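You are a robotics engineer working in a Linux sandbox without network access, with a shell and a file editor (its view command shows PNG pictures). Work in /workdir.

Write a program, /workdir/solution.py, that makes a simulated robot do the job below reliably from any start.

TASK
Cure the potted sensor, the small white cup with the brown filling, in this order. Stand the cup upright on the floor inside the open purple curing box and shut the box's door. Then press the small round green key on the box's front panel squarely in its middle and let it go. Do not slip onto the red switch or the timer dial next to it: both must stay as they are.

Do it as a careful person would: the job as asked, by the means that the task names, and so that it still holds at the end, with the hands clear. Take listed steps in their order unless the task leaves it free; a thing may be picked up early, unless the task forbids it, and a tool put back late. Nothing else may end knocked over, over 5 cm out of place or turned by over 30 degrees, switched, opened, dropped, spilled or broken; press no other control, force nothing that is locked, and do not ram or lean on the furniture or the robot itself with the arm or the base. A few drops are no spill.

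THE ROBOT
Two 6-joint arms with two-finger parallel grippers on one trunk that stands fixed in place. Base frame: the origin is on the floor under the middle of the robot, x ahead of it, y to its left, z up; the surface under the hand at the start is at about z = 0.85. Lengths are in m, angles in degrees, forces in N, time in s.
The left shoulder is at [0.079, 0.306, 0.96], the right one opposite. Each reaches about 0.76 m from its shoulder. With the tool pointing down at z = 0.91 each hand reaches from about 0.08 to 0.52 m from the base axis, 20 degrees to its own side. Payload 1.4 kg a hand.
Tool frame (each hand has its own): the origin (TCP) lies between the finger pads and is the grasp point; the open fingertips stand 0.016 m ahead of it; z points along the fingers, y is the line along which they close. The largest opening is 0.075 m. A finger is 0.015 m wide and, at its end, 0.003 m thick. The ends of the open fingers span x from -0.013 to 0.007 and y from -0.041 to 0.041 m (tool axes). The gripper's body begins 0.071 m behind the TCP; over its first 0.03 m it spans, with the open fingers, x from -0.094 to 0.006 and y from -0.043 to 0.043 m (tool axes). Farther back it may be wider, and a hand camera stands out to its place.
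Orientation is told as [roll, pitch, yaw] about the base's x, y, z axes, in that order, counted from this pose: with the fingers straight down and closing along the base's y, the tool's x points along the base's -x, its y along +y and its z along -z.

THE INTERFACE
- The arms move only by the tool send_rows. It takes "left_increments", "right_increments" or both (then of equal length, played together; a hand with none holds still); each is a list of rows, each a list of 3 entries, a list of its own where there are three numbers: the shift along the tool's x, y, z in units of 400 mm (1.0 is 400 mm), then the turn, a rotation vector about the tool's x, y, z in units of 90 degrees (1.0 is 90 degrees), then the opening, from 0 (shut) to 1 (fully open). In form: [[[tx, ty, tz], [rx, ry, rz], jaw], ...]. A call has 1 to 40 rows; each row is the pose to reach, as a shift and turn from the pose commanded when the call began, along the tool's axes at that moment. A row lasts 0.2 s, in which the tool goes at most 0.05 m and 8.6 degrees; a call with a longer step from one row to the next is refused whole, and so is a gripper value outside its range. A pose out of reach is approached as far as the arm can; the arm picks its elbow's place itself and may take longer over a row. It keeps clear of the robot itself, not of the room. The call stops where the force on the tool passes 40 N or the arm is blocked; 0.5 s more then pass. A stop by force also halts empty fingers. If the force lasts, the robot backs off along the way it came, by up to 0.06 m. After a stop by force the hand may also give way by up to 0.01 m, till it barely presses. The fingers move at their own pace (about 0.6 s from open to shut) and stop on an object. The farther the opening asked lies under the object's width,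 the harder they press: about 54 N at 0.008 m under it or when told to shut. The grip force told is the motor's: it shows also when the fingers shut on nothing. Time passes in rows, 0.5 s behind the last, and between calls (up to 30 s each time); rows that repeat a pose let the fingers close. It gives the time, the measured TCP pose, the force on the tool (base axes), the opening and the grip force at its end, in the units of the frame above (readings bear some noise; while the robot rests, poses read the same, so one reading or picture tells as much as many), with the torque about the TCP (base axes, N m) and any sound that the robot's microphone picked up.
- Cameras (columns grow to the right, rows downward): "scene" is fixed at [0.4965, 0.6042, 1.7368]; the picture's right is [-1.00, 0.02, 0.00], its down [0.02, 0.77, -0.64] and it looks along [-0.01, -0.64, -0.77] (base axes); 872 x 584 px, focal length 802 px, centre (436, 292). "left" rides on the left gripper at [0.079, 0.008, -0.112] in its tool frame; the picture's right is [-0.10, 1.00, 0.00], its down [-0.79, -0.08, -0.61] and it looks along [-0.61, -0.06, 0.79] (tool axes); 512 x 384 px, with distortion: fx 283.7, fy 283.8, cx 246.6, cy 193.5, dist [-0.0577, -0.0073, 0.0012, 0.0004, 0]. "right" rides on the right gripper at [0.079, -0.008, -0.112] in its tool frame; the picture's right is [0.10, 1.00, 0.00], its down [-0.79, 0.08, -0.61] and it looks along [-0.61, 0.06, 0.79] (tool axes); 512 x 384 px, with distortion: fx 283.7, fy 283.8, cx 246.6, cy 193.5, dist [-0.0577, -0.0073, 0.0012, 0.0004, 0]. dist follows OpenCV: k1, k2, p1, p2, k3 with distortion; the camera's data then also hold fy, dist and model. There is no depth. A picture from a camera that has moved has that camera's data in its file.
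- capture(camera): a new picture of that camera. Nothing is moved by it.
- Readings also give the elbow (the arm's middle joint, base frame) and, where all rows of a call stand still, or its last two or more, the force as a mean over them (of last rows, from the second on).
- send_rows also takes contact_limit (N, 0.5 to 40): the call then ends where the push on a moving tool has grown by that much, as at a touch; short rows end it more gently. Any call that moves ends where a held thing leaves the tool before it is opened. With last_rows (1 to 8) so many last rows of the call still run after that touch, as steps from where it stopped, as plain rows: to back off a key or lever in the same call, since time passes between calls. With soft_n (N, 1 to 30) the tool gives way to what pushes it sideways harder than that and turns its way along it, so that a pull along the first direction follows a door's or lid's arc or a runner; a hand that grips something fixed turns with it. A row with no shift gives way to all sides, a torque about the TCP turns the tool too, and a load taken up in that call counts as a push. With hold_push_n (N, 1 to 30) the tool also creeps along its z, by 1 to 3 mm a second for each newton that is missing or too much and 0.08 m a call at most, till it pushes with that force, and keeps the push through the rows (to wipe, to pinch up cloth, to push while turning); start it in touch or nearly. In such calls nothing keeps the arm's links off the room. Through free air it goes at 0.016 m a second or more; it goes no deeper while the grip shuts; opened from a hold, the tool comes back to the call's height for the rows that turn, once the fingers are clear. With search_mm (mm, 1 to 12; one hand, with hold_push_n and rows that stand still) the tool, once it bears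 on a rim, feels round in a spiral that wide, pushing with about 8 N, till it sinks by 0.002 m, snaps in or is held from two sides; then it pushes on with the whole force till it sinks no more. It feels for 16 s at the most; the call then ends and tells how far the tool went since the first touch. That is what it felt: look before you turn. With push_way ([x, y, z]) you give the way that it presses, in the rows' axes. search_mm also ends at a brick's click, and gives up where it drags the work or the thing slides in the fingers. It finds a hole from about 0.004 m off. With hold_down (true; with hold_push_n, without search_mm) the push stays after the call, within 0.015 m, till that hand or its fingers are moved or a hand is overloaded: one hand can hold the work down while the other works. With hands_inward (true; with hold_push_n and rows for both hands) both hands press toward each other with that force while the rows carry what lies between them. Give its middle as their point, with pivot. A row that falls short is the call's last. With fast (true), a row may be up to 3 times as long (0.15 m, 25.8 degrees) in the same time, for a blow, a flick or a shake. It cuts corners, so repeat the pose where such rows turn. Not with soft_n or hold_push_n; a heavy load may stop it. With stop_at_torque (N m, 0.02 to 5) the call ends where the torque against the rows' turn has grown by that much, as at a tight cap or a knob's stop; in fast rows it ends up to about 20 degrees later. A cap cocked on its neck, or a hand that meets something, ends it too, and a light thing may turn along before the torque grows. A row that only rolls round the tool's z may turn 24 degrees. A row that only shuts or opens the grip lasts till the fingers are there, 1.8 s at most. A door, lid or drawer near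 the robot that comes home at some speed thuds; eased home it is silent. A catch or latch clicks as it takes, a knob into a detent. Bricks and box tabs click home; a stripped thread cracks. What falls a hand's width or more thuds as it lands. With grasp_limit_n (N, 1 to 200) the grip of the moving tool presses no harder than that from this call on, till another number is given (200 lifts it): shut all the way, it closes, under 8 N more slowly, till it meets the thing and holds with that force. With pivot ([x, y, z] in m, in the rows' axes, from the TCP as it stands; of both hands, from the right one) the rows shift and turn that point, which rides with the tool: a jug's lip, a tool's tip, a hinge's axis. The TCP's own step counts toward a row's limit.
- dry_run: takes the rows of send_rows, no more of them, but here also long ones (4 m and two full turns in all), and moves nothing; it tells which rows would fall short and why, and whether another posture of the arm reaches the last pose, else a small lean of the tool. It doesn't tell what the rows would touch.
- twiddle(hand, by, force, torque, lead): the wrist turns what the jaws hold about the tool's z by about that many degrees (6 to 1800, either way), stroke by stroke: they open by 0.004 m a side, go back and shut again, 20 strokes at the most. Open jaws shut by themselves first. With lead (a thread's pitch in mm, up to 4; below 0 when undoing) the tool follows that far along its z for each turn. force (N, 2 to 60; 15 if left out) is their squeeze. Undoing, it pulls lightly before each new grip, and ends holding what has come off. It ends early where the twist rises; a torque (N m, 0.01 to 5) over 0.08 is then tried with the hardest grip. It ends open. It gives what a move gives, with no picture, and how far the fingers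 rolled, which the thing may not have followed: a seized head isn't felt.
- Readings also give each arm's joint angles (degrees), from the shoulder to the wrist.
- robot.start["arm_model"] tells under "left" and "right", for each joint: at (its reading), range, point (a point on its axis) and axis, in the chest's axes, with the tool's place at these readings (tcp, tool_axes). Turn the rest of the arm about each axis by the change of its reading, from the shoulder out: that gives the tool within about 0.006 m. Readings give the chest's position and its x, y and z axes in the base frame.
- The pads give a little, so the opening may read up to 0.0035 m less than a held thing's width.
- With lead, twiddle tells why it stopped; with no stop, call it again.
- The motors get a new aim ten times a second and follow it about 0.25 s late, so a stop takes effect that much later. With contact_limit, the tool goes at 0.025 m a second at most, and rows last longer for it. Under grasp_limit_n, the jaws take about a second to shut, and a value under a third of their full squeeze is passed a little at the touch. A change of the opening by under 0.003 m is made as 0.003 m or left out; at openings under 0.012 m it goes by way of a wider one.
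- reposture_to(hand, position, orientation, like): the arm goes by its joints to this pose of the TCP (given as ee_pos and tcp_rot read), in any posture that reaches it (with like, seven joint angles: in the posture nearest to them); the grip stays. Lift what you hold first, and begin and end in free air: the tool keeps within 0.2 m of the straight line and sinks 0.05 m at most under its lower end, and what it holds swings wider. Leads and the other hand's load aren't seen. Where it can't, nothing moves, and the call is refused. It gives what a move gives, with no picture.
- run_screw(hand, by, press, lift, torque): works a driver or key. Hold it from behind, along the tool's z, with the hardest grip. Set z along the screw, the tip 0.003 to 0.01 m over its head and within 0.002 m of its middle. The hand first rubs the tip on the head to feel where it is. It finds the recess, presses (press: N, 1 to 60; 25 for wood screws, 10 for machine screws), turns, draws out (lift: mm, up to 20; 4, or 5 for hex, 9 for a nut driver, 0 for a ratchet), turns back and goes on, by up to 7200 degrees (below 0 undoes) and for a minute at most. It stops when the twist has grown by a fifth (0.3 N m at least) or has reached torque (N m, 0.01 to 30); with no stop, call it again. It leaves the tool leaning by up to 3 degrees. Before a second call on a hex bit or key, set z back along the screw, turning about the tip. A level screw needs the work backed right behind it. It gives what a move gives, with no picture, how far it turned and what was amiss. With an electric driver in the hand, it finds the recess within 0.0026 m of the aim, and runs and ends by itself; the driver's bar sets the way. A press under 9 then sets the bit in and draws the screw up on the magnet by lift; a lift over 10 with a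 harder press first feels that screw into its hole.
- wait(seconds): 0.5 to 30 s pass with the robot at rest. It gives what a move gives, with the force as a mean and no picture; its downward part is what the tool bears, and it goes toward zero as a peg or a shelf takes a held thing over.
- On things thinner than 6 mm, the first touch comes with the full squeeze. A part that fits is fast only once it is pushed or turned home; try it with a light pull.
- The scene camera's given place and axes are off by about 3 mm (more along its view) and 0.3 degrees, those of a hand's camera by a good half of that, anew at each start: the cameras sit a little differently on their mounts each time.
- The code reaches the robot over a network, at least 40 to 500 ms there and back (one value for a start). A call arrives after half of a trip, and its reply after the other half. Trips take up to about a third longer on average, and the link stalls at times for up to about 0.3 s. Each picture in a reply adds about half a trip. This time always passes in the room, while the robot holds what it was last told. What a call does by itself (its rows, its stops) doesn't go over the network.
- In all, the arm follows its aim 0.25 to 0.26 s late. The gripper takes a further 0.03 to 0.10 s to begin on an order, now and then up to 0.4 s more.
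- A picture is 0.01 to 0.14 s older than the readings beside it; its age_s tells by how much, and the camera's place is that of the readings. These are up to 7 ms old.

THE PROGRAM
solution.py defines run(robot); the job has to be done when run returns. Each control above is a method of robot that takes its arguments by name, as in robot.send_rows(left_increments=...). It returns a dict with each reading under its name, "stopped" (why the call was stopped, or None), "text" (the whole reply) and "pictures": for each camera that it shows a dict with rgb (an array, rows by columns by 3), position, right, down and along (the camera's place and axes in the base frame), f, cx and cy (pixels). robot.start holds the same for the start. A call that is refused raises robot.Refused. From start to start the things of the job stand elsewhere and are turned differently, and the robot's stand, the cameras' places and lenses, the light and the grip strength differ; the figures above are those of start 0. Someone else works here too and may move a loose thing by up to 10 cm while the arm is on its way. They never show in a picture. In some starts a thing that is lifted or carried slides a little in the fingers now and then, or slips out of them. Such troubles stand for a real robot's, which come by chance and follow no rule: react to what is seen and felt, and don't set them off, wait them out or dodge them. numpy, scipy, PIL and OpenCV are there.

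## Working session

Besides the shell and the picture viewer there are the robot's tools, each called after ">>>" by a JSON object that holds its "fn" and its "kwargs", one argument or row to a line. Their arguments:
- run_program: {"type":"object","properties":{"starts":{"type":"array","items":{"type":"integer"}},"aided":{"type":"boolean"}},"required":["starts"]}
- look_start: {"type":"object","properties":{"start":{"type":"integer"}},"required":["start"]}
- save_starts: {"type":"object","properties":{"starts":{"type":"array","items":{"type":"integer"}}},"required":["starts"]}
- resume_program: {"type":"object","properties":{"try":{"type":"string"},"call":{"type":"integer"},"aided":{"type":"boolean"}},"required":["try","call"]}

Start 0 reads:
clock: 0.0
left_ee_pos: [0.3798, 0.4094, 0.8867]
left_tcp_rot: [0.6, -0.5, 0.1]
left_ft_force: [0.3, -0.6, -0.5]
left_torque: [0.03, -0.01, 0.0]
left_opening: 0.075
left_grasp_force: 0.1
left_joint angles: [-16.5, 25.8, 0.0, 94.1, 59.4, 90.4, -16.4]
left_elbow: [0.1889, 0.3379, 1.1979]
right_ee_pos: [0.3967, -0.3031, 0.8844]
right_tcp_rot: [-0.4, 0.1, 0.0]
right_ft_force: [0.0, -0.6, 0.4]
right_torque: [0.01, -0.04, -0.03]
right_opening: 0.075
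right_grasp_force: 0.0
right_joint angles: [-0.3, 26.8, 0.0, 93.3, 60.0, 90.4, -0.3]
right_elbow: [0.199, -0.301, 1.196]
chest position: [-0.0002, -0.0001, 0.96]
chest axes: [[1.0, 0.0, 0.0], [0.0, 1.0, 0.0], [0.0, 0.0, 1.0]]
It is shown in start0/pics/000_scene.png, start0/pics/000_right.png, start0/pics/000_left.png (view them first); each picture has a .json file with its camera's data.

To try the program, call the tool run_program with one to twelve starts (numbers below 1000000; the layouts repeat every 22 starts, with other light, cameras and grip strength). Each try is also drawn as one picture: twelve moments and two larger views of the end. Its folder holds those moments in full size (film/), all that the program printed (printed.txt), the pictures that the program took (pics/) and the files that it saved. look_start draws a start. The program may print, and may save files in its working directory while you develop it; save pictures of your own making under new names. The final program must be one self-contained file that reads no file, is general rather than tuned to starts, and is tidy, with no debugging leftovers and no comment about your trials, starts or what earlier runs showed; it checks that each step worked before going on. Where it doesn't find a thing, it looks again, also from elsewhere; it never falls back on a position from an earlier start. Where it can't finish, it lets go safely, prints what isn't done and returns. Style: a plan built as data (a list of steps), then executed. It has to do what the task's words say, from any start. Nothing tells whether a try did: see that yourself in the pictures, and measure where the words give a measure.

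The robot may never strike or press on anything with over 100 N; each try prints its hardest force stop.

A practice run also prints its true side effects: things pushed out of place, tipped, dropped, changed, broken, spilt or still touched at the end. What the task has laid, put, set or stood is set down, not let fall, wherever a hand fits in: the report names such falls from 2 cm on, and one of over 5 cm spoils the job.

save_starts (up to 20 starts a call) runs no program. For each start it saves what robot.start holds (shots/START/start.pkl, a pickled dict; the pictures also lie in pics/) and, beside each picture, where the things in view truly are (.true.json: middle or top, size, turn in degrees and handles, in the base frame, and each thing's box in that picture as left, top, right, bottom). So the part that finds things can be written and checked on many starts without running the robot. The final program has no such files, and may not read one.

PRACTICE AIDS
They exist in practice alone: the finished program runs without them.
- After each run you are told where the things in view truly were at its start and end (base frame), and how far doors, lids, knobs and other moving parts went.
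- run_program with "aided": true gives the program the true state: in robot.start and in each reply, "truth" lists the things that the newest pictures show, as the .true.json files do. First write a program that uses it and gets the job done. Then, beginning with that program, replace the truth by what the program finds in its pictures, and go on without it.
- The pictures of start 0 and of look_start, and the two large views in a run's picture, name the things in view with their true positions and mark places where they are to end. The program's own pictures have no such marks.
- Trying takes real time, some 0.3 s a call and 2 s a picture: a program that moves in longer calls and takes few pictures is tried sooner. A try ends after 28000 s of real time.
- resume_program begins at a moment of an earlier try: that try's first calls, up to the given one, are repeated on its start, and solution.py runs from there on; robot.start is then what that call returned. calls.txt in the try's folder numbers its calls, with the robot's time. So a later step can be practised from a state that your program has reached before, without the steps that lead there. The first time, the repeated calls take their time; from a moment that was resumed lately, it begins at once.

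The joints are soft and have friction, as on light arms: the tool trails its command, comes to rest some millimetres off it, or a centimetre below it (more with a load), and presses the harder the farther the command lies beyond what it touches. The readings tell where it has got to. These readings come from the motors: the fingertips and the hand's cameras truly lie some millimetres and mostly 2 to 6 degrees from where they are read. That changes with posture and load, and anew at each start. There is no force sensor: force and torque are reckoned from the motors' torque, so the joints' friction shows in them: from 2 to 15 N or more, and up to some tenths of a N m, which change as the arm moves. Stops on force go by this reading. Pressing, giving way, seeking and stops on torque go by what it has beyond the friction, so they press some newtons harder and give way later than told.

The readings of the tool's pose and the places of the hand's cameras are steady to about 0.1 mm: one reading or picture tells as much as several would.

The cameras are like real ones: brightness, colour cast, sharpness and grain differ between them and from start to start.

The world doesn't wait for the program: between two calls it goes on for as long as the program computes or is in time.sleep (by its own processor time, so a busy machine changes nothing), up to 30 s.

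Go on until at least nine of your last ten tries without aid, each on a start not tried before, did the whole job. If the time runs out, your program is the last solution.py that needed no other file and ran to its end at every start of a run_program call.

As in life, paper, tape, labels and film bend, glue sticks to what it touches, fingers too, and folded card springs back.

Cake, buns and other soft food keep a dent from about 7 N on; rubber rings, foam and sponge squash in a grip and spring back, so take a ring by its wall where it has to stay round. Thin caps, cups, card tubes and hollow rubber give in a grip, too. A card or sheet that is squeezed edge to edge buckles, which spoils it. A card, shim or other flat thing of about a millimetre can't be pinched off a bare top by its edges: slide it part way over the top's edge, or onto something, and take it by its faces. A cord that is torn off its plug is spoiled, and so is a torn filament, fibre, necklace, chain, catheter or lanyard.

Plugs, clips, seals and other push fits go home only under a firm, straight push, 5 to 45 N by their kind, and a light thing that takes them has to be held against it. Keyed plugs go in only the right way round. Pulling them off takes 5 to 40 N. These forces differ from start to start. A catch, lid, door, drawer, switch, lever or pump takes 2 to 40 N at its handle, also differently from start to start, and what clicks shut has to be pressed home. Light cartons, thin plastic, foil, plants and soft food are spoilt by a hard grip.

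```bash
cd /workdir; ls -laR . | head -50; cat start0/pics/*.json; nproc; free -g; python3 -c "import cv2, scipy, numpy; print(cv2.__version__, scipy.__version__, numpy.__version__)"
```

```text
.:
total 16
drwxr-xr-x  4 agent agent 4096 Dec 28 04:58 .
drwxr-xr-x 22 root  root  4096 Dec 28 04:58 ..
drwxr-xr-x  2 agent agent 4096 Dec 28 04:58 pics
drwxr-xr-x  3 agent agent 4096 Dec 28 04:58 start0

./pics:
total 8
drwxr-xr-x 2 agent agent 4096 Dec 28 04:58 .
drwxr-xr-x 4 agent agent 4096 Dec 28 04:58 ..

./start0:
total 12
drwxr-xr-x 3 agent agent 4096 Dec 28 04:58 .
drwxr-xr-x 4 agent agent 4096 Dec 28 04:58 ..
drwxr-xr-x 2 agent agent 4096 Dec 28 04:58 pics

./start0/pics:
total 1116
drwxr-xr-x 2 agent agent   4096 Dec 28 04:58 .
drwxr-xr-x 3 agent agent   4096 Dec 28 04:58 ..
-rw-r--r-- 1 agent agent    277 Jan  1  1970 000_left.json
-rw-r--r-- 1 agent agent 229971 Jan  1  1970 000_left.png
-rw-r--r-- 1 agent agent    277 Jan  1  1970 000_right.json
-rw-r--r-- 1 agent agent 281661 Jan  1  1970 000_right.png
-rw-r--r-- 1 agent agent    197 Jan  1  1970 000_scene.json
-rw-r--r-- 1 agent agent 605763 Jan  1  1970 000_scene.png
{"position": [0.2998, 0.4156, 0.9981], "right": [0.0959, 0.9954, 0.011], "down": [0.7813, -0.0821, 0.6187], "along": [0.6167, -0.0508, -0.7856], "f": 283.7, "cx": 246.6, "cy": 193.5, "fy": 283.8, "dist": [-0.0577, -0.0073, 0.0012, 0.0004, 0], "model": "radial", "age_s": 0.119}{"position": [0.318, -0.3107, 0.997], "right": [-0.0965, 0.9953, -0.0071], "down": [0.7879, 0.0808, 0.6105], "along": [0.6081, 0.0533, -0.7921], "f": 283.7, "cx": 246.6, "cy": 193.5, "fy": 283.8, "dist": [-0.0577, -0.0073, 0.0012, 0.0004, 0], "model": "radial", "age_s": 0.113}{"position": [0.4965, 0.6042, 1.7368], "right": [-0.9998, 0.0212, 0.0], "down": [0.0164, 0.7713, -0.6362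], "along": [-0.0135, -0.6361, -0.7715], "f": 802.3, "cx": 436.0, "cy": 292.0, "age_s": 0.14}2
               total        used        free      shared  buff/cache   available
Mem:               3           0           3           0           0           3
Swap:              0           0           0
4.12.0 1.16.1 2.3.5
```

View /workdir/start0/pics/000_scene.png

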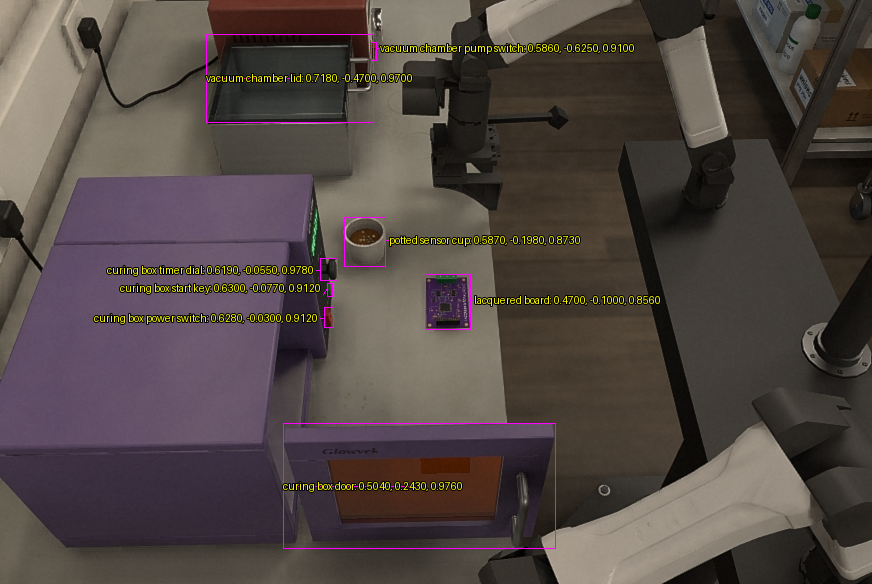

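View /workdir/start0/pics/000_right.png

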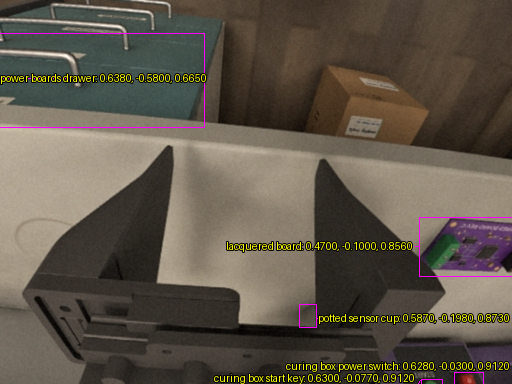

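View /workdir/start0/pics/000_left.png

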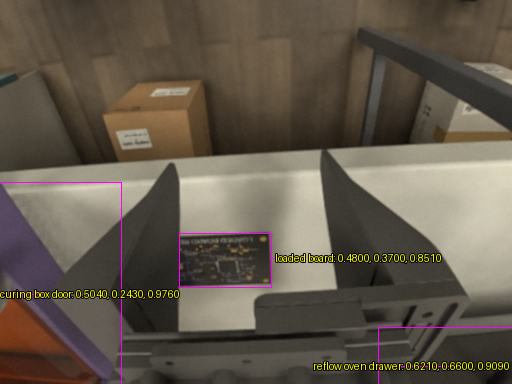

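>>> {"fn": "save_starts", "kwargs": {
  "starts": [0,1,2,3,4,5,6,7,8,9,10,11,12,13,14,15,16,17,18,19]
}}

```text
shots/0: start.pkl, pics/000_scene.true.json, pics/000_right.true.json, pics/000_left.true.json
shots/1: start.pkl, pics/000_scene.true.json, pics/000_right.true.json, pics/000_left.true.json
shots/2: start.pkl, pics/000_scene.true.json, pics/000_right.true.json, pics/000_left.true.json
shots/3: start.pkl, pics/000_scene.true.json, pics/000_right.true.json, pics/000_left.true.json
shots/4: start.pkl, pics/000_scene.true.json, pics/000_right.true.json, pics/000_left.true.json
shots/5: start.pkl, pics/000_scene.true.json, pics/000_right.true.json, pics/000_left.true.json
shots/6: start.pkl, pics/000_scene.true.json, pics/000_right.true.json, pics/000_left.true.json
shots/7: start.pkl, pics/000_scene.true.json, pics/000_right.true.json, pics/000_left.true.json
shots/8: start.pkl, pics/000_scene.true.json, pics/000_right.true.json, pics/000_left.true.json
shots/9: start.pkl, pics/000_scene.true.json, pics/000_right.true.json, pics/000_left.true.json
shots/10: start.pkl, pics/000_scene.true.json, pics/000_right.true.json, pics/000_left.true.json
shots/11: start.pkl, pics/000_scene.true.json, pics/000_right.true.json, pics/000_left.true.json
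shots/12: start.pkl, pics/000_scene.true.json, pics/000_right.true.json, pics/000_left.true.json
shots/13: start.pkl, pics/000_scene.true.json, pics/000_right.true.json, pics/000_left.true.json
shots/14: start.pkl, pics/000_scene.true.json, pics/000_right.true.json, pics/000_left.true.json
shots/15: start.pkl, pics/000_scene.true.json, pics/000_right.true.json, pics/000_left.true.json
shots/16: start.pkl, pics/000_scene.true.json, pics/000_right.true.json, pics/000_left.true.json
shots/17: start.pkl, pics/000_scene.true.json, pics/000_right.true.json, pics/000_left.true.json
shots/18: start.pkl, pics/000_scene.true.json, pics/000_right.true.json, pics/000_left.true.json
shots/19: start.pkl, pics/000_scene.true.json, pics/000_right.true.json, pics/000_left.true.json
```

>>> {"fn": "save_starts", "kwargs": {
  "starts": [20,21,22,23,24,25,26,27,28,29,30,31,32,33,34,35,36,37,38,39]
}}

```text
shots/20: start.pkl, pics/000_scene.true.json, pics/000_right.true.json, pics/000_left.true.json
shots/21: start.pkl, pics/000_scene.true.json, pics/000_right.true.json, pics/000_left.true.json
shots/22: start.pkl, pics/000_scene.true.json, pics/000_right.true.json, pics/000_left.true.json
shots/23: start.pkl, pics/000_scene.true.json, pics/000_right.true.json, pics/000_left.true.json
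shots/24: start.pkl, pics/000_scene.true.json, pics/000_right.true.json, pics/000_left.true.json
shots/25: start.pkl, pics/000_scene.true.json, pics/000_right.true.json, pics/000_left.true.json
shots/26: start.pkl, pics/000_scene.true.json, pics/000_right.true.json, pics/000_left.true.json
shots/27: start.pkl, pics/000_scene.true.json, pics/000_right.true.json, pics/000_left.true.json
shots/28: start.pkl, pics/000_scene.true.json, pics/000_right.true.json, pics/000_left.true.json
shots/29: start.pkl, pics/000_scene.true.json, pics/000_right.true.json, pics/000_left.true.json
shots/30: start.pkl, pics/000_scene.true.json, pics/000_right.true.json, pics/000_left.true.json
shots/31: start.pkl, pics/000_scene.true.json, pics/000_right.true.json, pics/000_left.true.json
shots/32: start.pkl, pics/000_scene.true.json, pics/000_right.true.json, pics/000_left.true.json
shots/33: start.pkl, pics/000_scene.true.json, pics/000_right.true.json, pics/000_left.true.json
shots/34: start.pkl, pics/000_scene.true.json, pics/000_right.true.json, pics/000_left.true.json
shots/35: start.pkl, pics/000_scene.true.json, pics/000_right.true.json, pics/000_left.true.json
shots/36: start.pkl, pics/000_scene.true.json, pics/000_right.true.json, pics/000_left.true.json
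shots/37: start.pkl, pics/000_scene.true.json, pics/000_right.true.json, pics/000_left.true.json
shots/38: start.pkl, pics/000_scene.true.json, pics/000_right.true.json, pics/000_left.true.json
shots/39: start.pkl, pics/000_scene.true.json, pics/000_right.true.json, pics/000_left.true.json
```

```bash
cd /workdir; ls shots/0 shots/0/pics; cat shots/0/pics/000_scene.true.json; echo; python3 -c "
import pickle
s=pickle.load(open('shots/0/start.pkl','rb'))
for k,v in s.items():
    if k=='pictures':
        for c,p in v.items(): print(c,{a:(b if a!='rgb' else b.shape) for a,b in p.items()})
    else: print(k,':',v)
"
```

```text
shots/0:
pics
start.pkl

shots/0/pics:
000_left.json
000_left.png
000_left.true.json
000_right.json
000_right.png
000_right.true.json
000_scene.json
000_scene.png
000_scene.true.json
{"time_s": 0.0, "things": [{"name": "potted sensor cup", "centre": [0.587, -0.198, 0.873], "size": [0.06, 0.057, 0.045], "yaw": 60.0, "tilt": 0, "foot_top_z": [0.85, 0.895], "box": [344, 217, 385, 266]}, {"name": "curing box door", "centre": [0.504, 0.243, 0.976], "handles": [[0.41, 0.282, 0.97]], "moves": "turns", "axis": [0.0, 0.0, -1.0], "pivot": [0.632, 0.25, 0.85], "now": 90.0, "shut_open": [0.0, 110.0], "box": [283, 423, 555, 548]}, {"name": "curing box start key", "centre": [0.63, -0.077, 0.912], "handles": [[0.626, -0.077, 0.912]], "moves": "slides", "axis": [1.0, 0.0, 0.0], "now": -0.0, "shut_open": [0.0, 0.003], "box": [327, 283, 332, 296]}, {"name": "curing box power switch", "centre": [0.628, -0.03, 0.912], "handles": [[0.623, -0.03, 0.904]], "moves": "turns", "axis": [0.0, 1.0, 0.0], "pivot": [0.632, -0.03, 0.912], "now": 7.0, "shut_open": [-7.0, 7.0], "box": [324, 306, 333, 327]}, {"name": "curing box timer dial", "centre": [0.619, -0.055, 0.978], "handles":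 [[0.615, -0.055, 0.978]], "moves": "turns", "axis": [1.0, 0.0, 0.0], "pivot": [0.631, -0.055, 0.978], "now": 20.0, "shut_open": [-70.0, 70.0], "box": [320, 258, 337, 280]}, {"name": "loaded board", "centre": [0.48, 0.37, 0.851], "size": [0.09, 0.06, 0.002], "yaw": -90.0, "tilt": 0, "foot_top_z": [0.85, 0.852]}, {"name": "lacquered board", "centre": [0.47, -0.1, 0.856], "size": [0.09, 0.06, 0.013], "yaw": -90.0, "tilt": 0, "foot_top_z": [0.85, 0.863], "box": [425, 274, 470, 329]}, {"name": "reflow oven drawer", "centre": [0.621, 0.66, 0.909], "handles": [[0.52, 0.66, 0.925]], "moves": "slides", "axis": [-1.0, 0.0, 0.0], "now": 0.0, "shut_open": [0.0, 0.23]}, {"name": "vacuum chamber lid", "centre": [0.718, -0.47, 0.97], "handles": [[0.583, -0.47, 0.97]], "moves": "turns", "axis": [0.0, 1.0, 0.0], "pivot": [0.827, -0.47, 0.969], "now": -0.0, "shut_open": [0.0, 100.0], "box": [206, 34, 373, 122]}, {"name": "vacuum chamber pump switch", "centre": [0.586, -0.625, 0.91], "handles": [[0.583, -0.625, 0.9]], "moves": "turns", "axis": [0.0, 1.0, 0.0], "pivot": [0.59, -0.625, 0.91], "now": -7.0, "shut_open": [-7.0, 7.0], "box": [371, 42, 376, 60]}, {"name": "power boards drawer", "centre": [0.638, -0.58, 0.665], "handles": [[0.408, -0.58, 0.684]], "moves": "slides", "axis": [-1.0, 0.0, 0.0], "now": 0.0, "shut_open": [0.0, 0.425]}]}
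stopped : None
text : clock: 0.0
left_ee_pos: [0.3798, 0.4094, 0.8867]
left_tcp_rot: [0.6, -0.5, 0.1]
left_ft_force: [0.3, -0.6, -0.5]
left_torque: [0.03, -0.01, 0.0]
left_opening: 0.075
left_grasp_force: 0.1
left_joint angles: [-16.5, 25.8, 0.0, 94.1, 59.4, 90.4, -16.4]
left_elbow: [0.1889, 0.3379, 1.1979]
right_ee_pos: [0.3967, -0.3031, 0.8844]
right_tcp_rot: [-0.4, 0.1, 0.0]
right_ft_force: [0.0, -0.6, 0.4]
right_torque: [0.01, -0.04, -0.03]
right_opening: 0.075
right_grasp_force: 0.0
right_joint angles: [-0.3, 26.8, 0.0, 93.3, 60.0, 90.4, -0.3]
right_elbow: [0.199, -0.301, 1.196]
chest position: [-0.0002, -0.0001, 0.96]
chest axes: [[1.0, 0.0, 0.0], [0.0, 1.0, 0.0], [0.0, 0.0, 1.0]]
clock : 0.0
left_ee_pos : [0.3798, 0.4094, 0.8867]
left_tcp_rot : [0.6, -0.5, 0.1]
left_ft_force : [0.3, -0.6, -0.5]
left_torque : [0.03, -0.01, 0.0]
left_opening : 0.075
left_grasp_force : 0.1
left_joint angles : [-16.5, 25.8, 0.0, 94.1, 59.4, 90.4, -16.4]
left_elbow : [0.1889, 0.3379, 1.1979]
right_ee_pos : [0.3967, -0.3031, 0.8844]
right_tcp_rot : [-0.4, 0.1, 0.0]
right_ft_force : [0.0, -0.6, 0.4]
right_torque : [0.01, -0.04, -0.03]
right_opening : 0.075
right_grasp_force : 0.0
right_joint angles : [-0.3, 26.8, 0.0, 93.3, 60.0, 90.4, -0.3]
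right_elbow : [0.199, -0.301, 1.196]
chest position : [-0.0002, -0.0001, 0.96]
chest axes : [[1.0, 0.0, 0.0], [0.0, 1.0, 0.0], [0.0, 0.0, 1.0]]
scene {'position': array([0.4965, 0.6042, 1.7368]), 'right': array([-0.9998,  0.0212,  0.    ]), 'down': array([ 0.0164,  0.7713, -0.6362]), 'along': array([-0.0135, -0.6361, -0.7715]), 'f': 802.3, 'cx': 436.0, 'cy': 292.0, 'age_s': 0.14, 'rgb': (584, 872, 3)}
right {'position': array([ 0.318 , -0.3107,  0.997 ]), 'right': array([-0.0965,  0.9953, -0.0071]), 'down': array([0.7879, 0.0808, 0.6105]), 'along': array([ 0.6081,  0.0533, -0.7921]), 'f': 283.7, 'cx': 246.6, 'cy': 193.5, 'fy': 283.8, 'dist': array([-0.0577, -0.0073,  0.0012,  0.0004,  0.    ]), 'model': 'radial', 'age_s': 0.113, 'rgb': (384, 512, 3)}
left {'position': array([0.2998, 0.4156, 0.9981]), 'right': array([0.0959, 0.9954, 0.011 ]), 'down': array([ 0.7813, -0.0821,  0.6187]), 'along': array([ 0.6167, -0.0508, -0.7856]), 'f': 283.7, 'cx': 246.6, 'cy': 193.5, 'fy': 283.8, 'dist': array([-0.0577, -0.0073,  0.0012,  0.0004,  0.    ]), 'model': 'radial', 'age_s': 0.119, 'rgb': (384, 512, 3)}
arm_model : {'left': {'at': [-16.54, 25.79, 0.0, 94.13, 59.41, 90.43, -16.43], 'range': [[-148.0, 173.0], [-88.0, 118.0], [0.0, 0.0], [2.0, 175.0], [-88.0, 88.0], [2.0, 178.0], [-118.0, 118.0]], 'point': [[0.06, 0.3, -0.0409], [0.0792, 0.3057, 0.0], [0.0792, 0.3057, 0.0], [0.1893, 0.3384, 0.2377], [0.4215, 0.4073, 0.1675], [0.4602, 0.4188, 0.094], [0.4227, 0.408, 0.0582]], 'axis': [[0.0, 0.0, -1.0], [-0.2847, 0.9586, 0.0], [0.0, 0.0, 0.0], [-0.2847, 0.9586, 0.0], [-0.2847, 0.9586, 0.0], [0.9586, 0.2847, 0.0116], [-0.009, -0.0105, 0.9999]], 'slides': [False, False, False, False, False, False, False], 'tcp': [0.3799, 0.4093, -0.0732], 'tool_axes': [[-1.0, -0.002, -0.009], [-0.0021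, 0.9999, 0.0104], [0.009, 0.0105, -0.9999]]}, 'right': {'at': [-0.28, 26.81, 0.0, 93.3, 59.99, 90.39, -0.27], 'range': [[-148.0, 173.0], [-88.0, 118.0], [0.0, 0.0], [2.0, 175.0], [-88.0, 88.0], [2.0, 178.0], [-118.0, 118.0]], 'point': [[0.06, -0.3, -0.0409], [0.08, -0.3001, 0.0], [0.08, -0.3001, 0.0], [0.1991, -0.3007, 0.2356], [0.4411, -0.3019, 0.1647], [0.4805, -0.3021, 0.0906], [0.4409, -0.3021, 0.0554]], 'axis': [[0.0, 0.0, 1.0], [0.005, 1.0, 0.0], [0.0, 0.0, 0.0], [0.005, 1.0, 0.0], [0.005, 1.0, 0.0], [-1.0, 0.005, 0.0016], [-0.0016, -0.0068, -1.0]], 'slides': [False, False, False, False, False, False, False], 'tcp': [0.3967, -0.303, -0.0756], 'tool_axes': [[-1.0, 0.0002, 0.0016], [0.0001, 1.0, -0.0068], [-0.0016, -0.0068, -1.0]]}}
```

```bash
cd /workdir; mkdir -p v; python3 -c "
import pickle,numpy as np,cv2
for g in range(2):
    ims=[]
    for i in range(g*12,g*12+12):
        s=pickle.load(open(f'shots/{i}/start.pkl','rb'))
        im=cv2.resize(s['pictures']['scene']['rgb'],(581,389),interpolation=cv2.INTER_AREA).copy()
        cv2.putText(im,str(i),(5,25),0,0.9,(255,255,0),2)
        ims.append(im)
    m=np.vstack([np.hstack(ims[r*3:r*3+3]) for r in range(4)])
    cv2.imwrite(f'v/m{g}.png',m[:,:,::-1])
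"
```

```text
(no output)
```

View /workdir/v/m0.png

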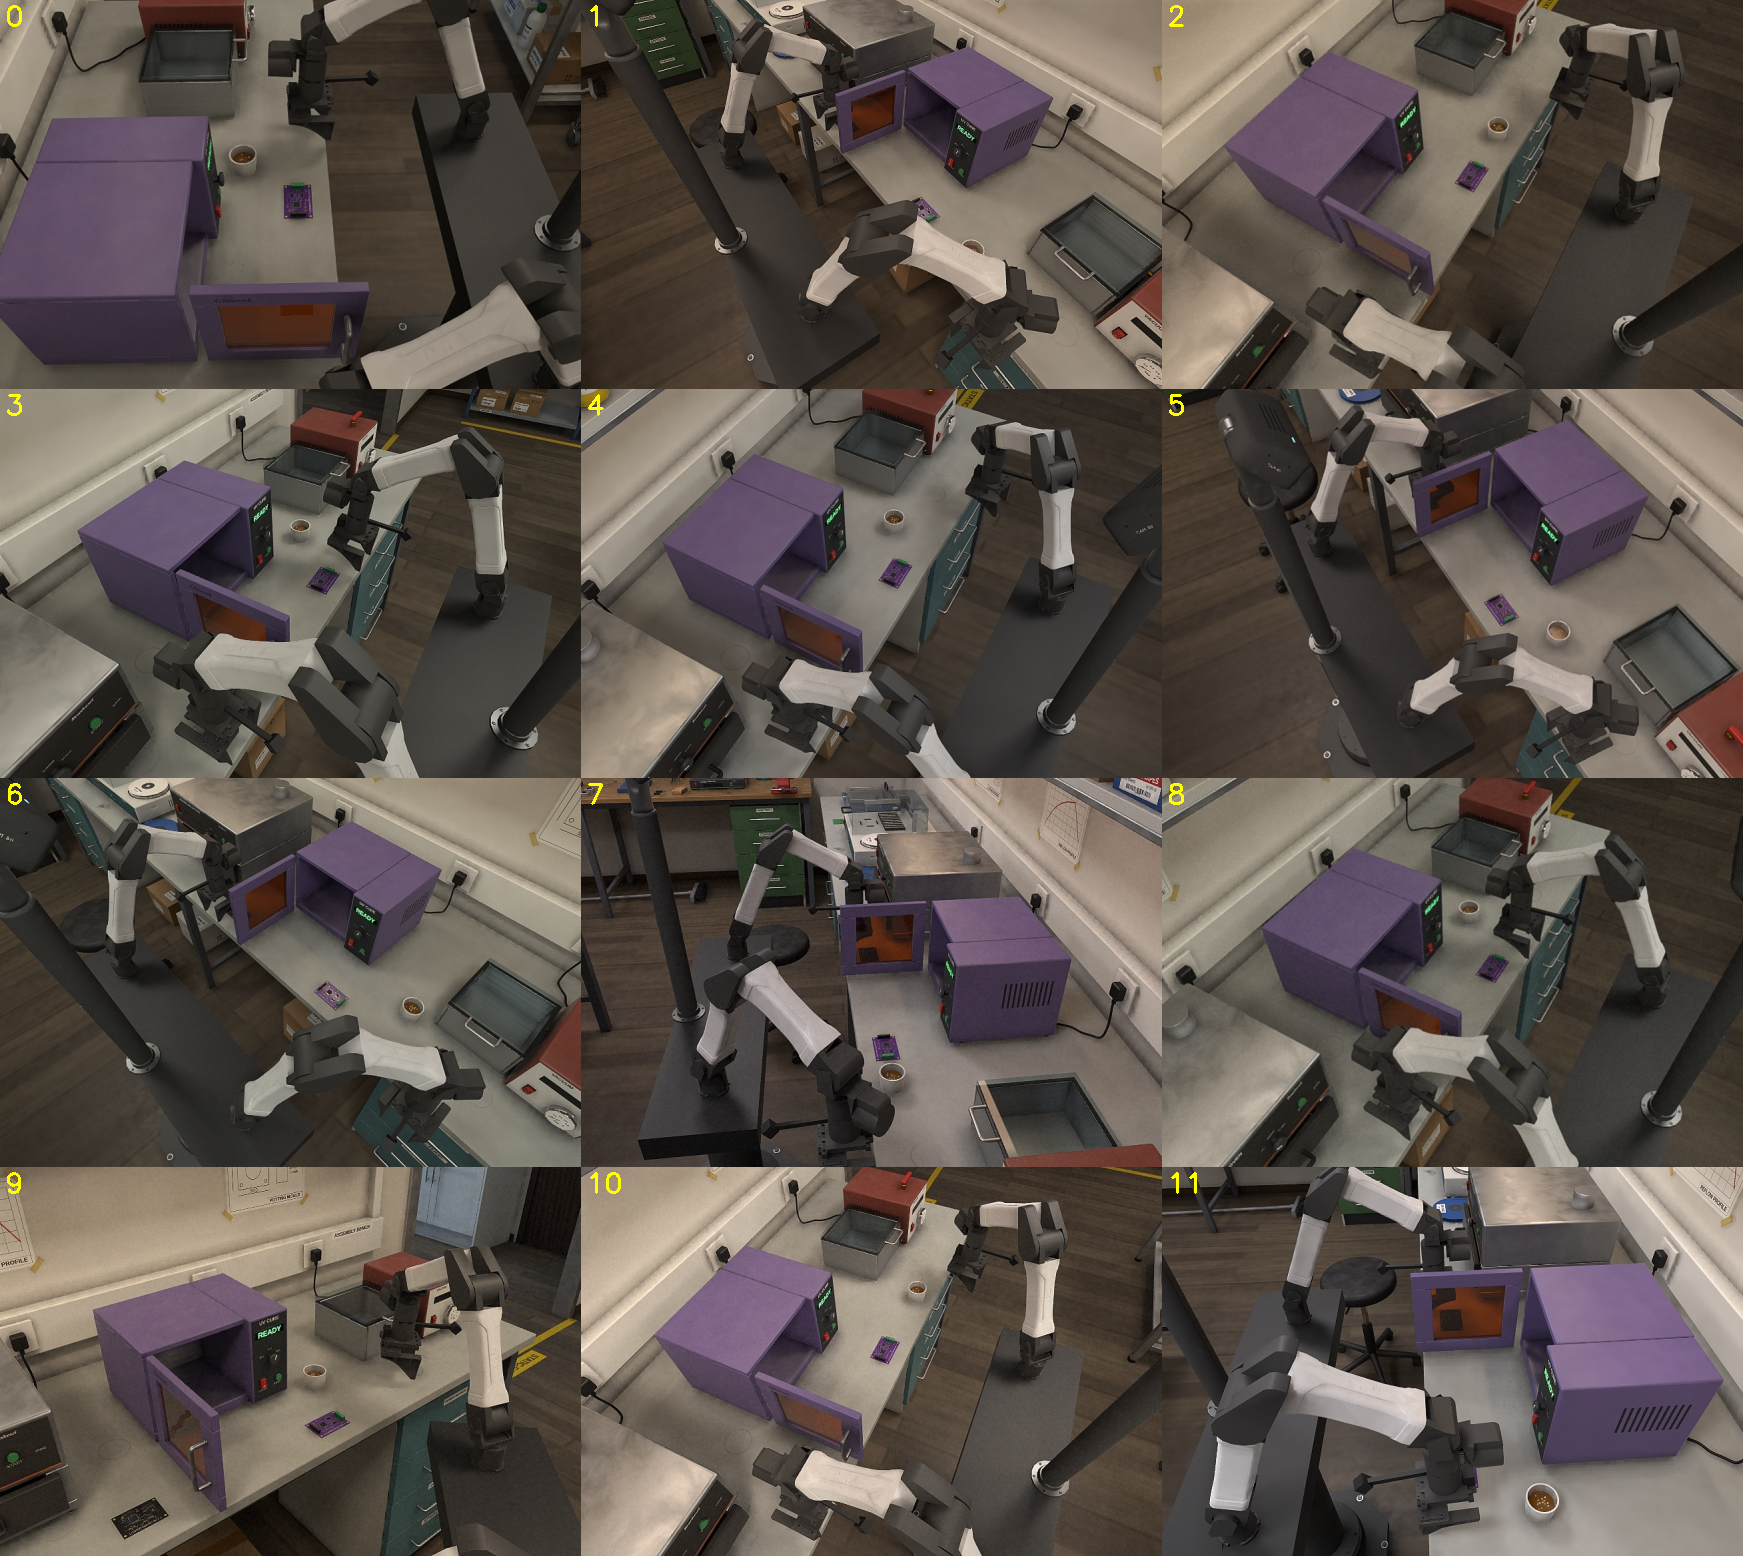

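View /workdir/v/m1.png

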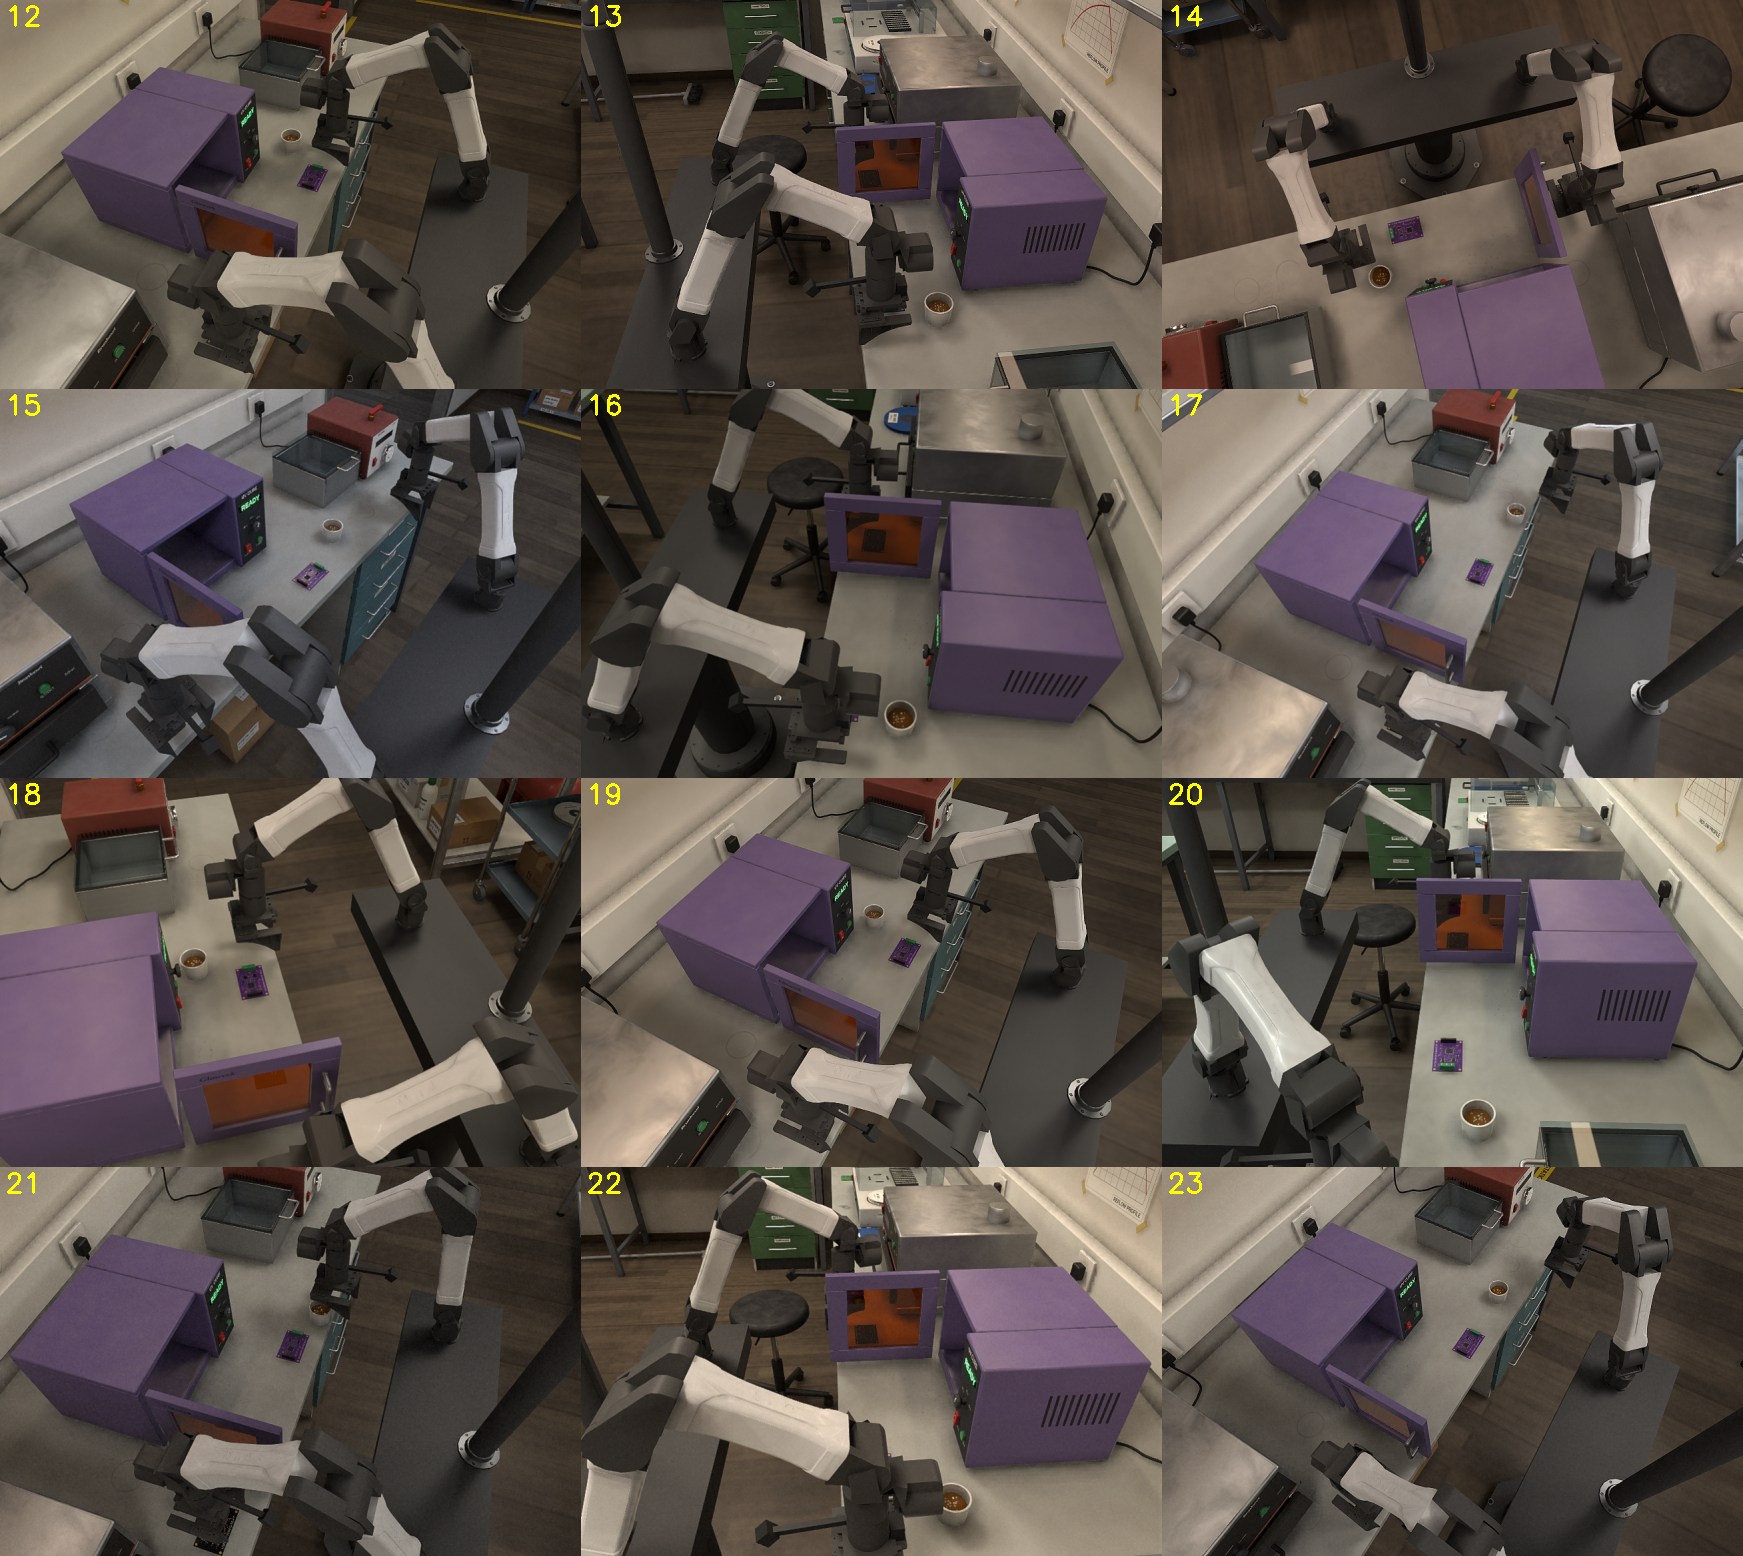

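```bash
cd /workdir; python3 -c "
import pickle,json,numpy as np
for i in range(40):
    s=pickle.load(open(f'shots/{i}/start.pkl','rb'))
    T={}
    for c in ['scene','left','right']:
        for t in json.load(open(f'shots/{i}/pics/000_{c}.true.json'))['things']: T.setdefault(t['name'],t)
    c=T['potted sensor cup'];d=T['curing box door'];k=T['curing box start key']
    print(i,'cup',c['centre'],c['size'],c['yaw'],'piv',d['pivot'],d['now'],d['axis'][2],'key',k['handles'][0],k['axis'],'cam',np.round(s['pictures']['scene']['position'],2),'L',s['left_ee_pos'],'R',s['right_ee_pos'])
"
```

```text
0 cup [0.587, -0.198, 0.873] [0.06, 0.057, 0.045] 60.0 piv [0.632, 0.25, 0.85] 90.0 -1.0 key [0.626, -0.077, 0.912] [1.0, 0.0, 0.0] cam [0.5  0.6  1.74] L [0.3798, 0.4094, 0.8867] R [0.3967, -0.3031, 0.8844]
1 cup [0.477, -0.394, 0.873] [0.06, 0.057, 0.045] 9.0 piv [0.632, 0.15, 0.85] 90.0 -1.0 key [0.626, -0.177, 0.912] [1.0, 0.0, 0.0] cam [ 0.   -0.65  1.68] L [0.3984, 0.2991, 0.8862] R [0.297, -0.5646, 0.8868]
2 cup [0.477, -0.367, 0.873] [0.06, 0.057, 0.045] 116.0 piv [0.632, 0.15, 0.85] 90.0 -1.0 key [0.626, -0.177, 0.912] [1.0, 0.0, 0.0] cam [0.19 0.38 1.8 ] L [0.394, 0.301, 0.8894] R [0.2991, -0.562, 0.8859]
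3 cup [0.615, -0.335, 0.873] [0.06, 0.057, 0.045] 120.0 piv [0.632, 0.15, 0.85] 90.0 -1.0 key [0.626, -0.177, 0.912] [1.0, 0.0, 0.0] cam [0.16 0.55 1.63] L [0.3974, 0.2973, 0.8876] R [0.3958, -0.2998, 0.8858]
4 cup [0.554, -0.35, 0.873] [0.06, 0.057, 0.045] 169.0 piv [0.632, 0.15, 0.85] 90.0 -1.0 key [0.626, -0.177, 0.912] [1.0, 0.0, 0.0] cam [0.09 0.63 2.03] L [0.3995, 0.3011, 0.8852] R [0.3023, -0.5611, 0.8866]
5 cup [0.5, -0.3, 0.873] [0.06, 0.057, 0.045] -70.0 piv [0.582, 0.2, 0.85] 90.0 -1.0 key [0.576, -0.127, 0.912] [1.0, 0.0, 0.0] cam [-0.07 -0.73  2.09] L [0.3986, 0.3006, 0.8865] R [0.3234, -0.5409, 0.8867]
6 cup [0.59, -0.399, 0.873] [0.06, 0.057, 0.045] -118.0 piv [0.632, 0.15, 0.85] 90.0 -1.0 key [0.626, -0.177, 0.912] [1.0, 0.0, 0.0] cam [-0.01 -0.53  1.75] L [0.3967, 0.303, 0.8849] R [0.2997, -0.565, 0.8878]
7 cup [0.465, -0.334, 0.873] [0.06, 0.057, 0.045] 134.0 piv [0.632, 0.15, 0.85] 90.0 -1.0 key [0.626, -0.177, 0.912] [1.0, 0.0, 0.0] cam [ 0.31 -1.23  1.74] L [0.3972, 0.3, 0.8853] R [0.3019, -0.5603, 0.8864]
8 cup [0.623, -0.345, 0.873] [0.06, 0.057, 0.045] -121.0 piv [0.632, 0.15, 0.85] 90.0 -1.0 key [0.626, -0.177, 0.912] [1.0, 0.0, 0.0] cam [0.07 0.71 1.95] L [0.3972, 0.2997, 0.886] R [0.3987, -0.3011, 0.8852]
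9 cup [0.446, -0.565, 0.873] [0.06, 0.057, 0.045] -154.0 piv [0.765, -0.27, 0.85] 90.0 -1.0 key [0.53, -0.497, 0.912] [0.71, -0.71, 0.0] cam [0.38 0.6  1.64] L [0.3978, 0.2995, 0.8852] R [0.1908, -0.628, 0.8881]
10 cup [0.462, -0.449, 0.873] [0.06, 0.057, 0.045] -67.0 piv [0.632, 0.15, 0.85] 90.0 -1.0 key [0.626, -0.177, 0.912] [1.0, 0.0, 0.0] cam [0.22 0.45 1.76] L [0.3942, 0.3024, 0.8913] R [0.2942, -0.5669, 0.8865]
11 cup [0.609, -0.298, 0.873] [0.06, 0.057, 0.045] -107.0 piv [0.632, 0.15, 0.85] 90.0 -1.0 key [0.626, -0.177, 0.912] [1.0, 0.0, 0.0] cam [ 0.43 -0.68  1.64] L [0.3968, 0.3007, 0.885] R [0.3938, -0.2997, 0.8844]
12 cup [0.573, -0.296, 0.873] [0.06, 0.057, 0.045] -27.0 piv [0.632, 0.15, 0.85] 90.0 -1.0 key [0.626, -0.177, 0.912] [1.0, 0.0, 0.0] cam [0.23 0.56 1.67] L [0.398, 0.2996, 0.8856] R [0.3979, -0.3001, 0.8844]
13 cup [0.565, -0.27, 0.873] [0.06, 0.057, 0.045] -45.0 piv [0.632, 0.15, 0.85] 90.0 -1.0 key [0.626, -0.177, 0.912] [1.0, 0.0, 0.0] cam [ 0.34 -1.02  1.72] L [0.3977, 0.3022, 0.8861] R [0.3973, -0.2994, 0.8845]
14 cup [0.527, -0.238, 0.873] [0.06, 0.057, 0.045] -48.0 piv [0.582, 0.2, 0.85] 90.0 -1.0 key [0.576, -0.127, 0.912] [1.0, 0.0, 0.0] cam [ 0.53 -0.04  1.94] L [0.3978, 0.3005, 0.8865] R [0.3979, -0.2997, 0.8843]
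15 cup [0.517, -0.27, 0.873] [0.06, 0.057, 0.045] 174.0 piv [0.632, 0.25, 0.85] 90.0 -1.0 key [0.626, -0.077, 0.912] [1.0, 0.0, 0.0] cam [0.03 0.54 1.65] L [0.3782, 0.4105, 0.8861] R [0.3435, -0.5184, 0.887]
16 cup [0.58, -0.243, 0.873] [0.06, 0.057, 0.045] 70.0 piv [0.632, 0.15, 0.85] 90.0 -1.0 key [0.626, -0.177, 0.912] [1.0, 0.0, 0.0] cam [ 0.56 -0.61  1.67] L [0.3975, 0.3028, 0.8855] R [0.399, -0.2997, 0.8841]
17 cup [0.44, -0.453, 0.873] [0.06, 0.057, 0.045] 118.0 piv [0.632, 0.15, 0.85] 90.0 -1.0 key [0.626, -0.177, 0.912] [1.0, 0.0, 0.0] cam [0.28 0.45 1.78] L [0.398, 0.2996, 0.8856] R [0.2935, -0.5665, 0.8859]
18 cup [0.587, -0.26, 0.873] [0.06, 0.057, 0.045] 103.0 piv [0.632, 0.15, 0.85] 90.0 -1.0 key [0.626, -0.177, 0.912] [1.0, 0.0, 0.0] cam [0.55 0.54 1.74] L [0.3985, 0.3014, 0.885] R [0.3977, -0.3028, 0.8845]
19 cup [0.597, -0.263, 0.873] [0.06, 0.057, 0.045] 174.0 piv [0.632, 0.15, 0.85] 90.0 -1.0 key [0.626, -0.177, 0.912] [1.0, 0.0, 0.0] cam [0.22 0.49 1.72] L [0.3978, 0.3019, 0.8853] R [0.3963, -0.3008, 0.8843]
20 cup [0.528, -0.384, 0.873] [0.06, 0.057, 0.045] -93.0 piv [0.632, 0.15, 0.85] 90.0 -1.0 key [0.626, -0.177, 0.912] [1.0, 0.0, 0.0] cam [ 0.5  -0.95  1.56] L [0.3975, 0.2988, 0.8876] R [0.2987, -0.5629, 0.8873]
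21 cup [0.381, -0.26, 0.873] [0.06, 0.057, 0.045] -64.0 piv [0.582, 0.2, 0.85] 90.0 -1.0 key [0.576, -0.127, 0.912] [1.0, 0.0, 0.0] cam [0.22 0.5  1.76] L [0.3989, 0.3006, 0.8866] R [0.3078, -0.3003, 0.8849]
22 cup [0.587, -0.198, 0.873] [0.06, 0.057, 0.045] 60.0 piv [0.632, 0.25, 0.85] 90.0 -1.0 key [0.626, -0.077, 0.912] [1.0, 0.0, 0.0] cam [ 0.41 -0.67  1.54] L [0.3808, 0.4071, 0.8864] R [0.3966, -0.3031, 0.8845]
23 cup [0.477, -0.394, 0.873] [0.06, 0.057, 0.045] 9.0 piv [0.632, 0.15, 0.85] 90.0 -1.0 key [0.626, -0.177, 0.912] [1.0, 0.0, 0.0] cam [0.2  0.35 1.82] L [0.3981, 0.2976, 0.8852] R [0.2975, -0.565, 0.8864]
24 cup [0.477, -0.367, 0.873] [0.06, 0.057, 0.045] 116.0 piv [0.632, 0.15, 0.85] 90.0 -1.0 key [0.626, -0.177, 0.912] [1.0, 0.0, 0.0] cam [0.15 0.41 1.76] L [0.3938, 0.3013, 0.8897] R [0.2992, -0.5619, 0.8857]
25 cup [0.615, -0.335, 0.873] [0.06, 0.057, 0.045] 120.0 piv [0.632, 0.15, 0.85] 90.0 -1.0 key [0.626, -0.177, 0.912] [1.0, 0.0, 0.0] cam [0.29 0.53 1.71] L [0.3968, 0.3029, 0.8875] R [0.3958, -0.2997, 0.8858]
26 cup [0.554, -0.35, 0.873] [0.06, 0.057, 0.045] 169.0 piv [0.632, 0.15, 0.85] 90.0 -1.0 key [0.626, -0.177, 0.912] [1.0, 0.0, 0.0] cam [-0.07 -0.61  1.64] L [0.3997, 0.3001, 0.886] R [0.3023, -0.5614, 0.8868]
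27 cup [0.5, -0.3, 0.873] [0.06, 0.057, 0.045] -70.0 piv [0.582, 0.2, 0.85] 90.0 -1.0 key [0.576, -0.127, 0.912] [1.0, 0.0, 0.0] cam [-0.02 -0.61  1.74] L [0.3984, 0.2991, 0.8869] R [0.3233, -0.5407, 0.8869]
28 cup [0.59, -0.399, 0.873] [0.06, 0.057, 0.045] -118.0 piv [0.632, 0.15, 0.85] 90.0 -1.0 key [0.626, -0.177, 0.912] [1.0, 0.0, 0.0] cam [0.22 0.41 1.79] L [0.3966, 0.2996, 0.8845] R [0.2996, -0.5647, 0.8878]
29 cup [0.465, -0.334, 0.873] [0.06, 0.057, 0.045] 134.0 piv [0.632, 0.15, 0.85] 90.0 -1.0 key [0.626, -0.177, 0.912] [1.0, 0.0, 0.0] cam [-0.02 -0.58  1.71] L [0.3969, 0.2977, 0.8849] R [0.3024, -0.5602, 0.886]
30 cup [0.623, -0.345, 0.873] [0.06, 0.057, 0.045] -121.0 piv [0.632, 0.15, 0.85] 90.0 -1.0 key [0.626, -0.177, 0.912] [1.0, 0.0, 0.0] cam [ 0.17 -0.71  2.05] L [0.3969, 0.2994, 0.8857] R [0.399, -0.3034, 0.8849]
31 cup [0.446, -0.565, 0.873] [0.06, 0.057, 0.045] -154.0 piv [0.765, -0.27, 0.85] 90.0 -1.0 key [0.53, -0.497, 0.912] [0.71, -0.71, 0.0] cam [0.46 0.43 1.83] L [0.3976, 0.3003, 0.8847] R [0.1874, -0.6257, 0.8818]
32 cup [0.462, -0.449, 0.873] [0.06, 0.057, 0.045] -67.0 piv [0.632, 0.15, 0.85] 90.0 -1.0 key [0.626, -0.177, 0.912] [1.0, 0.0, 0.0] cam [-0.54 -0.95  2.13] L [0.3935, 0.3005, 0.8901] R [0.2928, -0.5676, 0.8868]
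33 cup [0.609, -0.298, 0.873] [0.06, 0.057, 0.045] -107.0 piv [0.632, 0.15, 0.85] 90.0 -1.0 key [0.626, -0.177, 0.912] [1.0, 0.0, 0.0] cam [ 0.19 -0.67  2.05] L [0.3972, 0.3007, 0.8854] R [0.3934, -0.3005, 0.8848]
34 cup [0.573, -0.296, 0.873] [0.06, 0.057, 0.045] -27.0 piv [0.632, 0.15, 0.85] 90.0 -1.0 key [0.626, -0.177, 0.912] [1.0, 0.0, 0.0] cam [0.6  0.66 1.62] L [0.3979, 0.2996, 0.8856] R [0.3981, -0.3003, 0.8846]
35 cup [0.565, -0.27, 0.873] [0.06, 0.057, 0.045] -45.0 piv [0.632, 0.15, 0.85] 90.0 -1.0 key [0.626, -0.177, 0.912] [1.0, 0.0, 0.0] cam [0.2  0.45 1.74] L [0.3972, 0.3009, 0.8855] R [0.3972, -0.3005, 0.8848]
36 cup [0.527, -0.238, 0.873] [0.06, 0.057, 0.045] -48.0 piv [0.582, 0.2, 0.85] 90.0 -1.0 key [0.576, -0.127, 0.912] [1.0, 0.0, 0.0] cam [0.12 0.43 1.76] L [0.3995, 0.3025, 0.8863] R [0.3977, -0.3015, 0.8841]
37 cup [0.517, -0.27, 0.873] [0.06, 0.057, 0.045] 174.0 piv [0.632, 0.25, 0.85] 90.0 -1.0 key [0.626, -0.077, 0.912] [1.0, 0.0, 0.0] cam [0.07 0.45 1.75] L [0.3773, 0.4079, 0.887] R [0.3433, -0.5185, 0.8865]
38 cup [0.58, -0.243, 0.873] [0.06, 0.057, 0.045] 70.0 piv [0.632, 0.15, 0.85] 90.0 -1.0 key [0.626, -0.177, 0.912] [1.0, 0.0, 0.0] cam [0.24 0.54 1.68] L [0.3978, 0.3024, 0.8853] R [0.3987, -0.3012, 0.8842]
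39 cup [0.44, -0.453, 0.873] [0.06, 0.057, 0.045] 118.0 piv [0.632, 0.15, 0.85] 90.0 -1.0 key [0.626, -0.177, 0.912] [1.0, 0.0, 0.0] cam [0.27 0.43 1.79] L [0.3983, 0.3002, 0.8856] R [0.2915, -0.5641, 0.8786]
```

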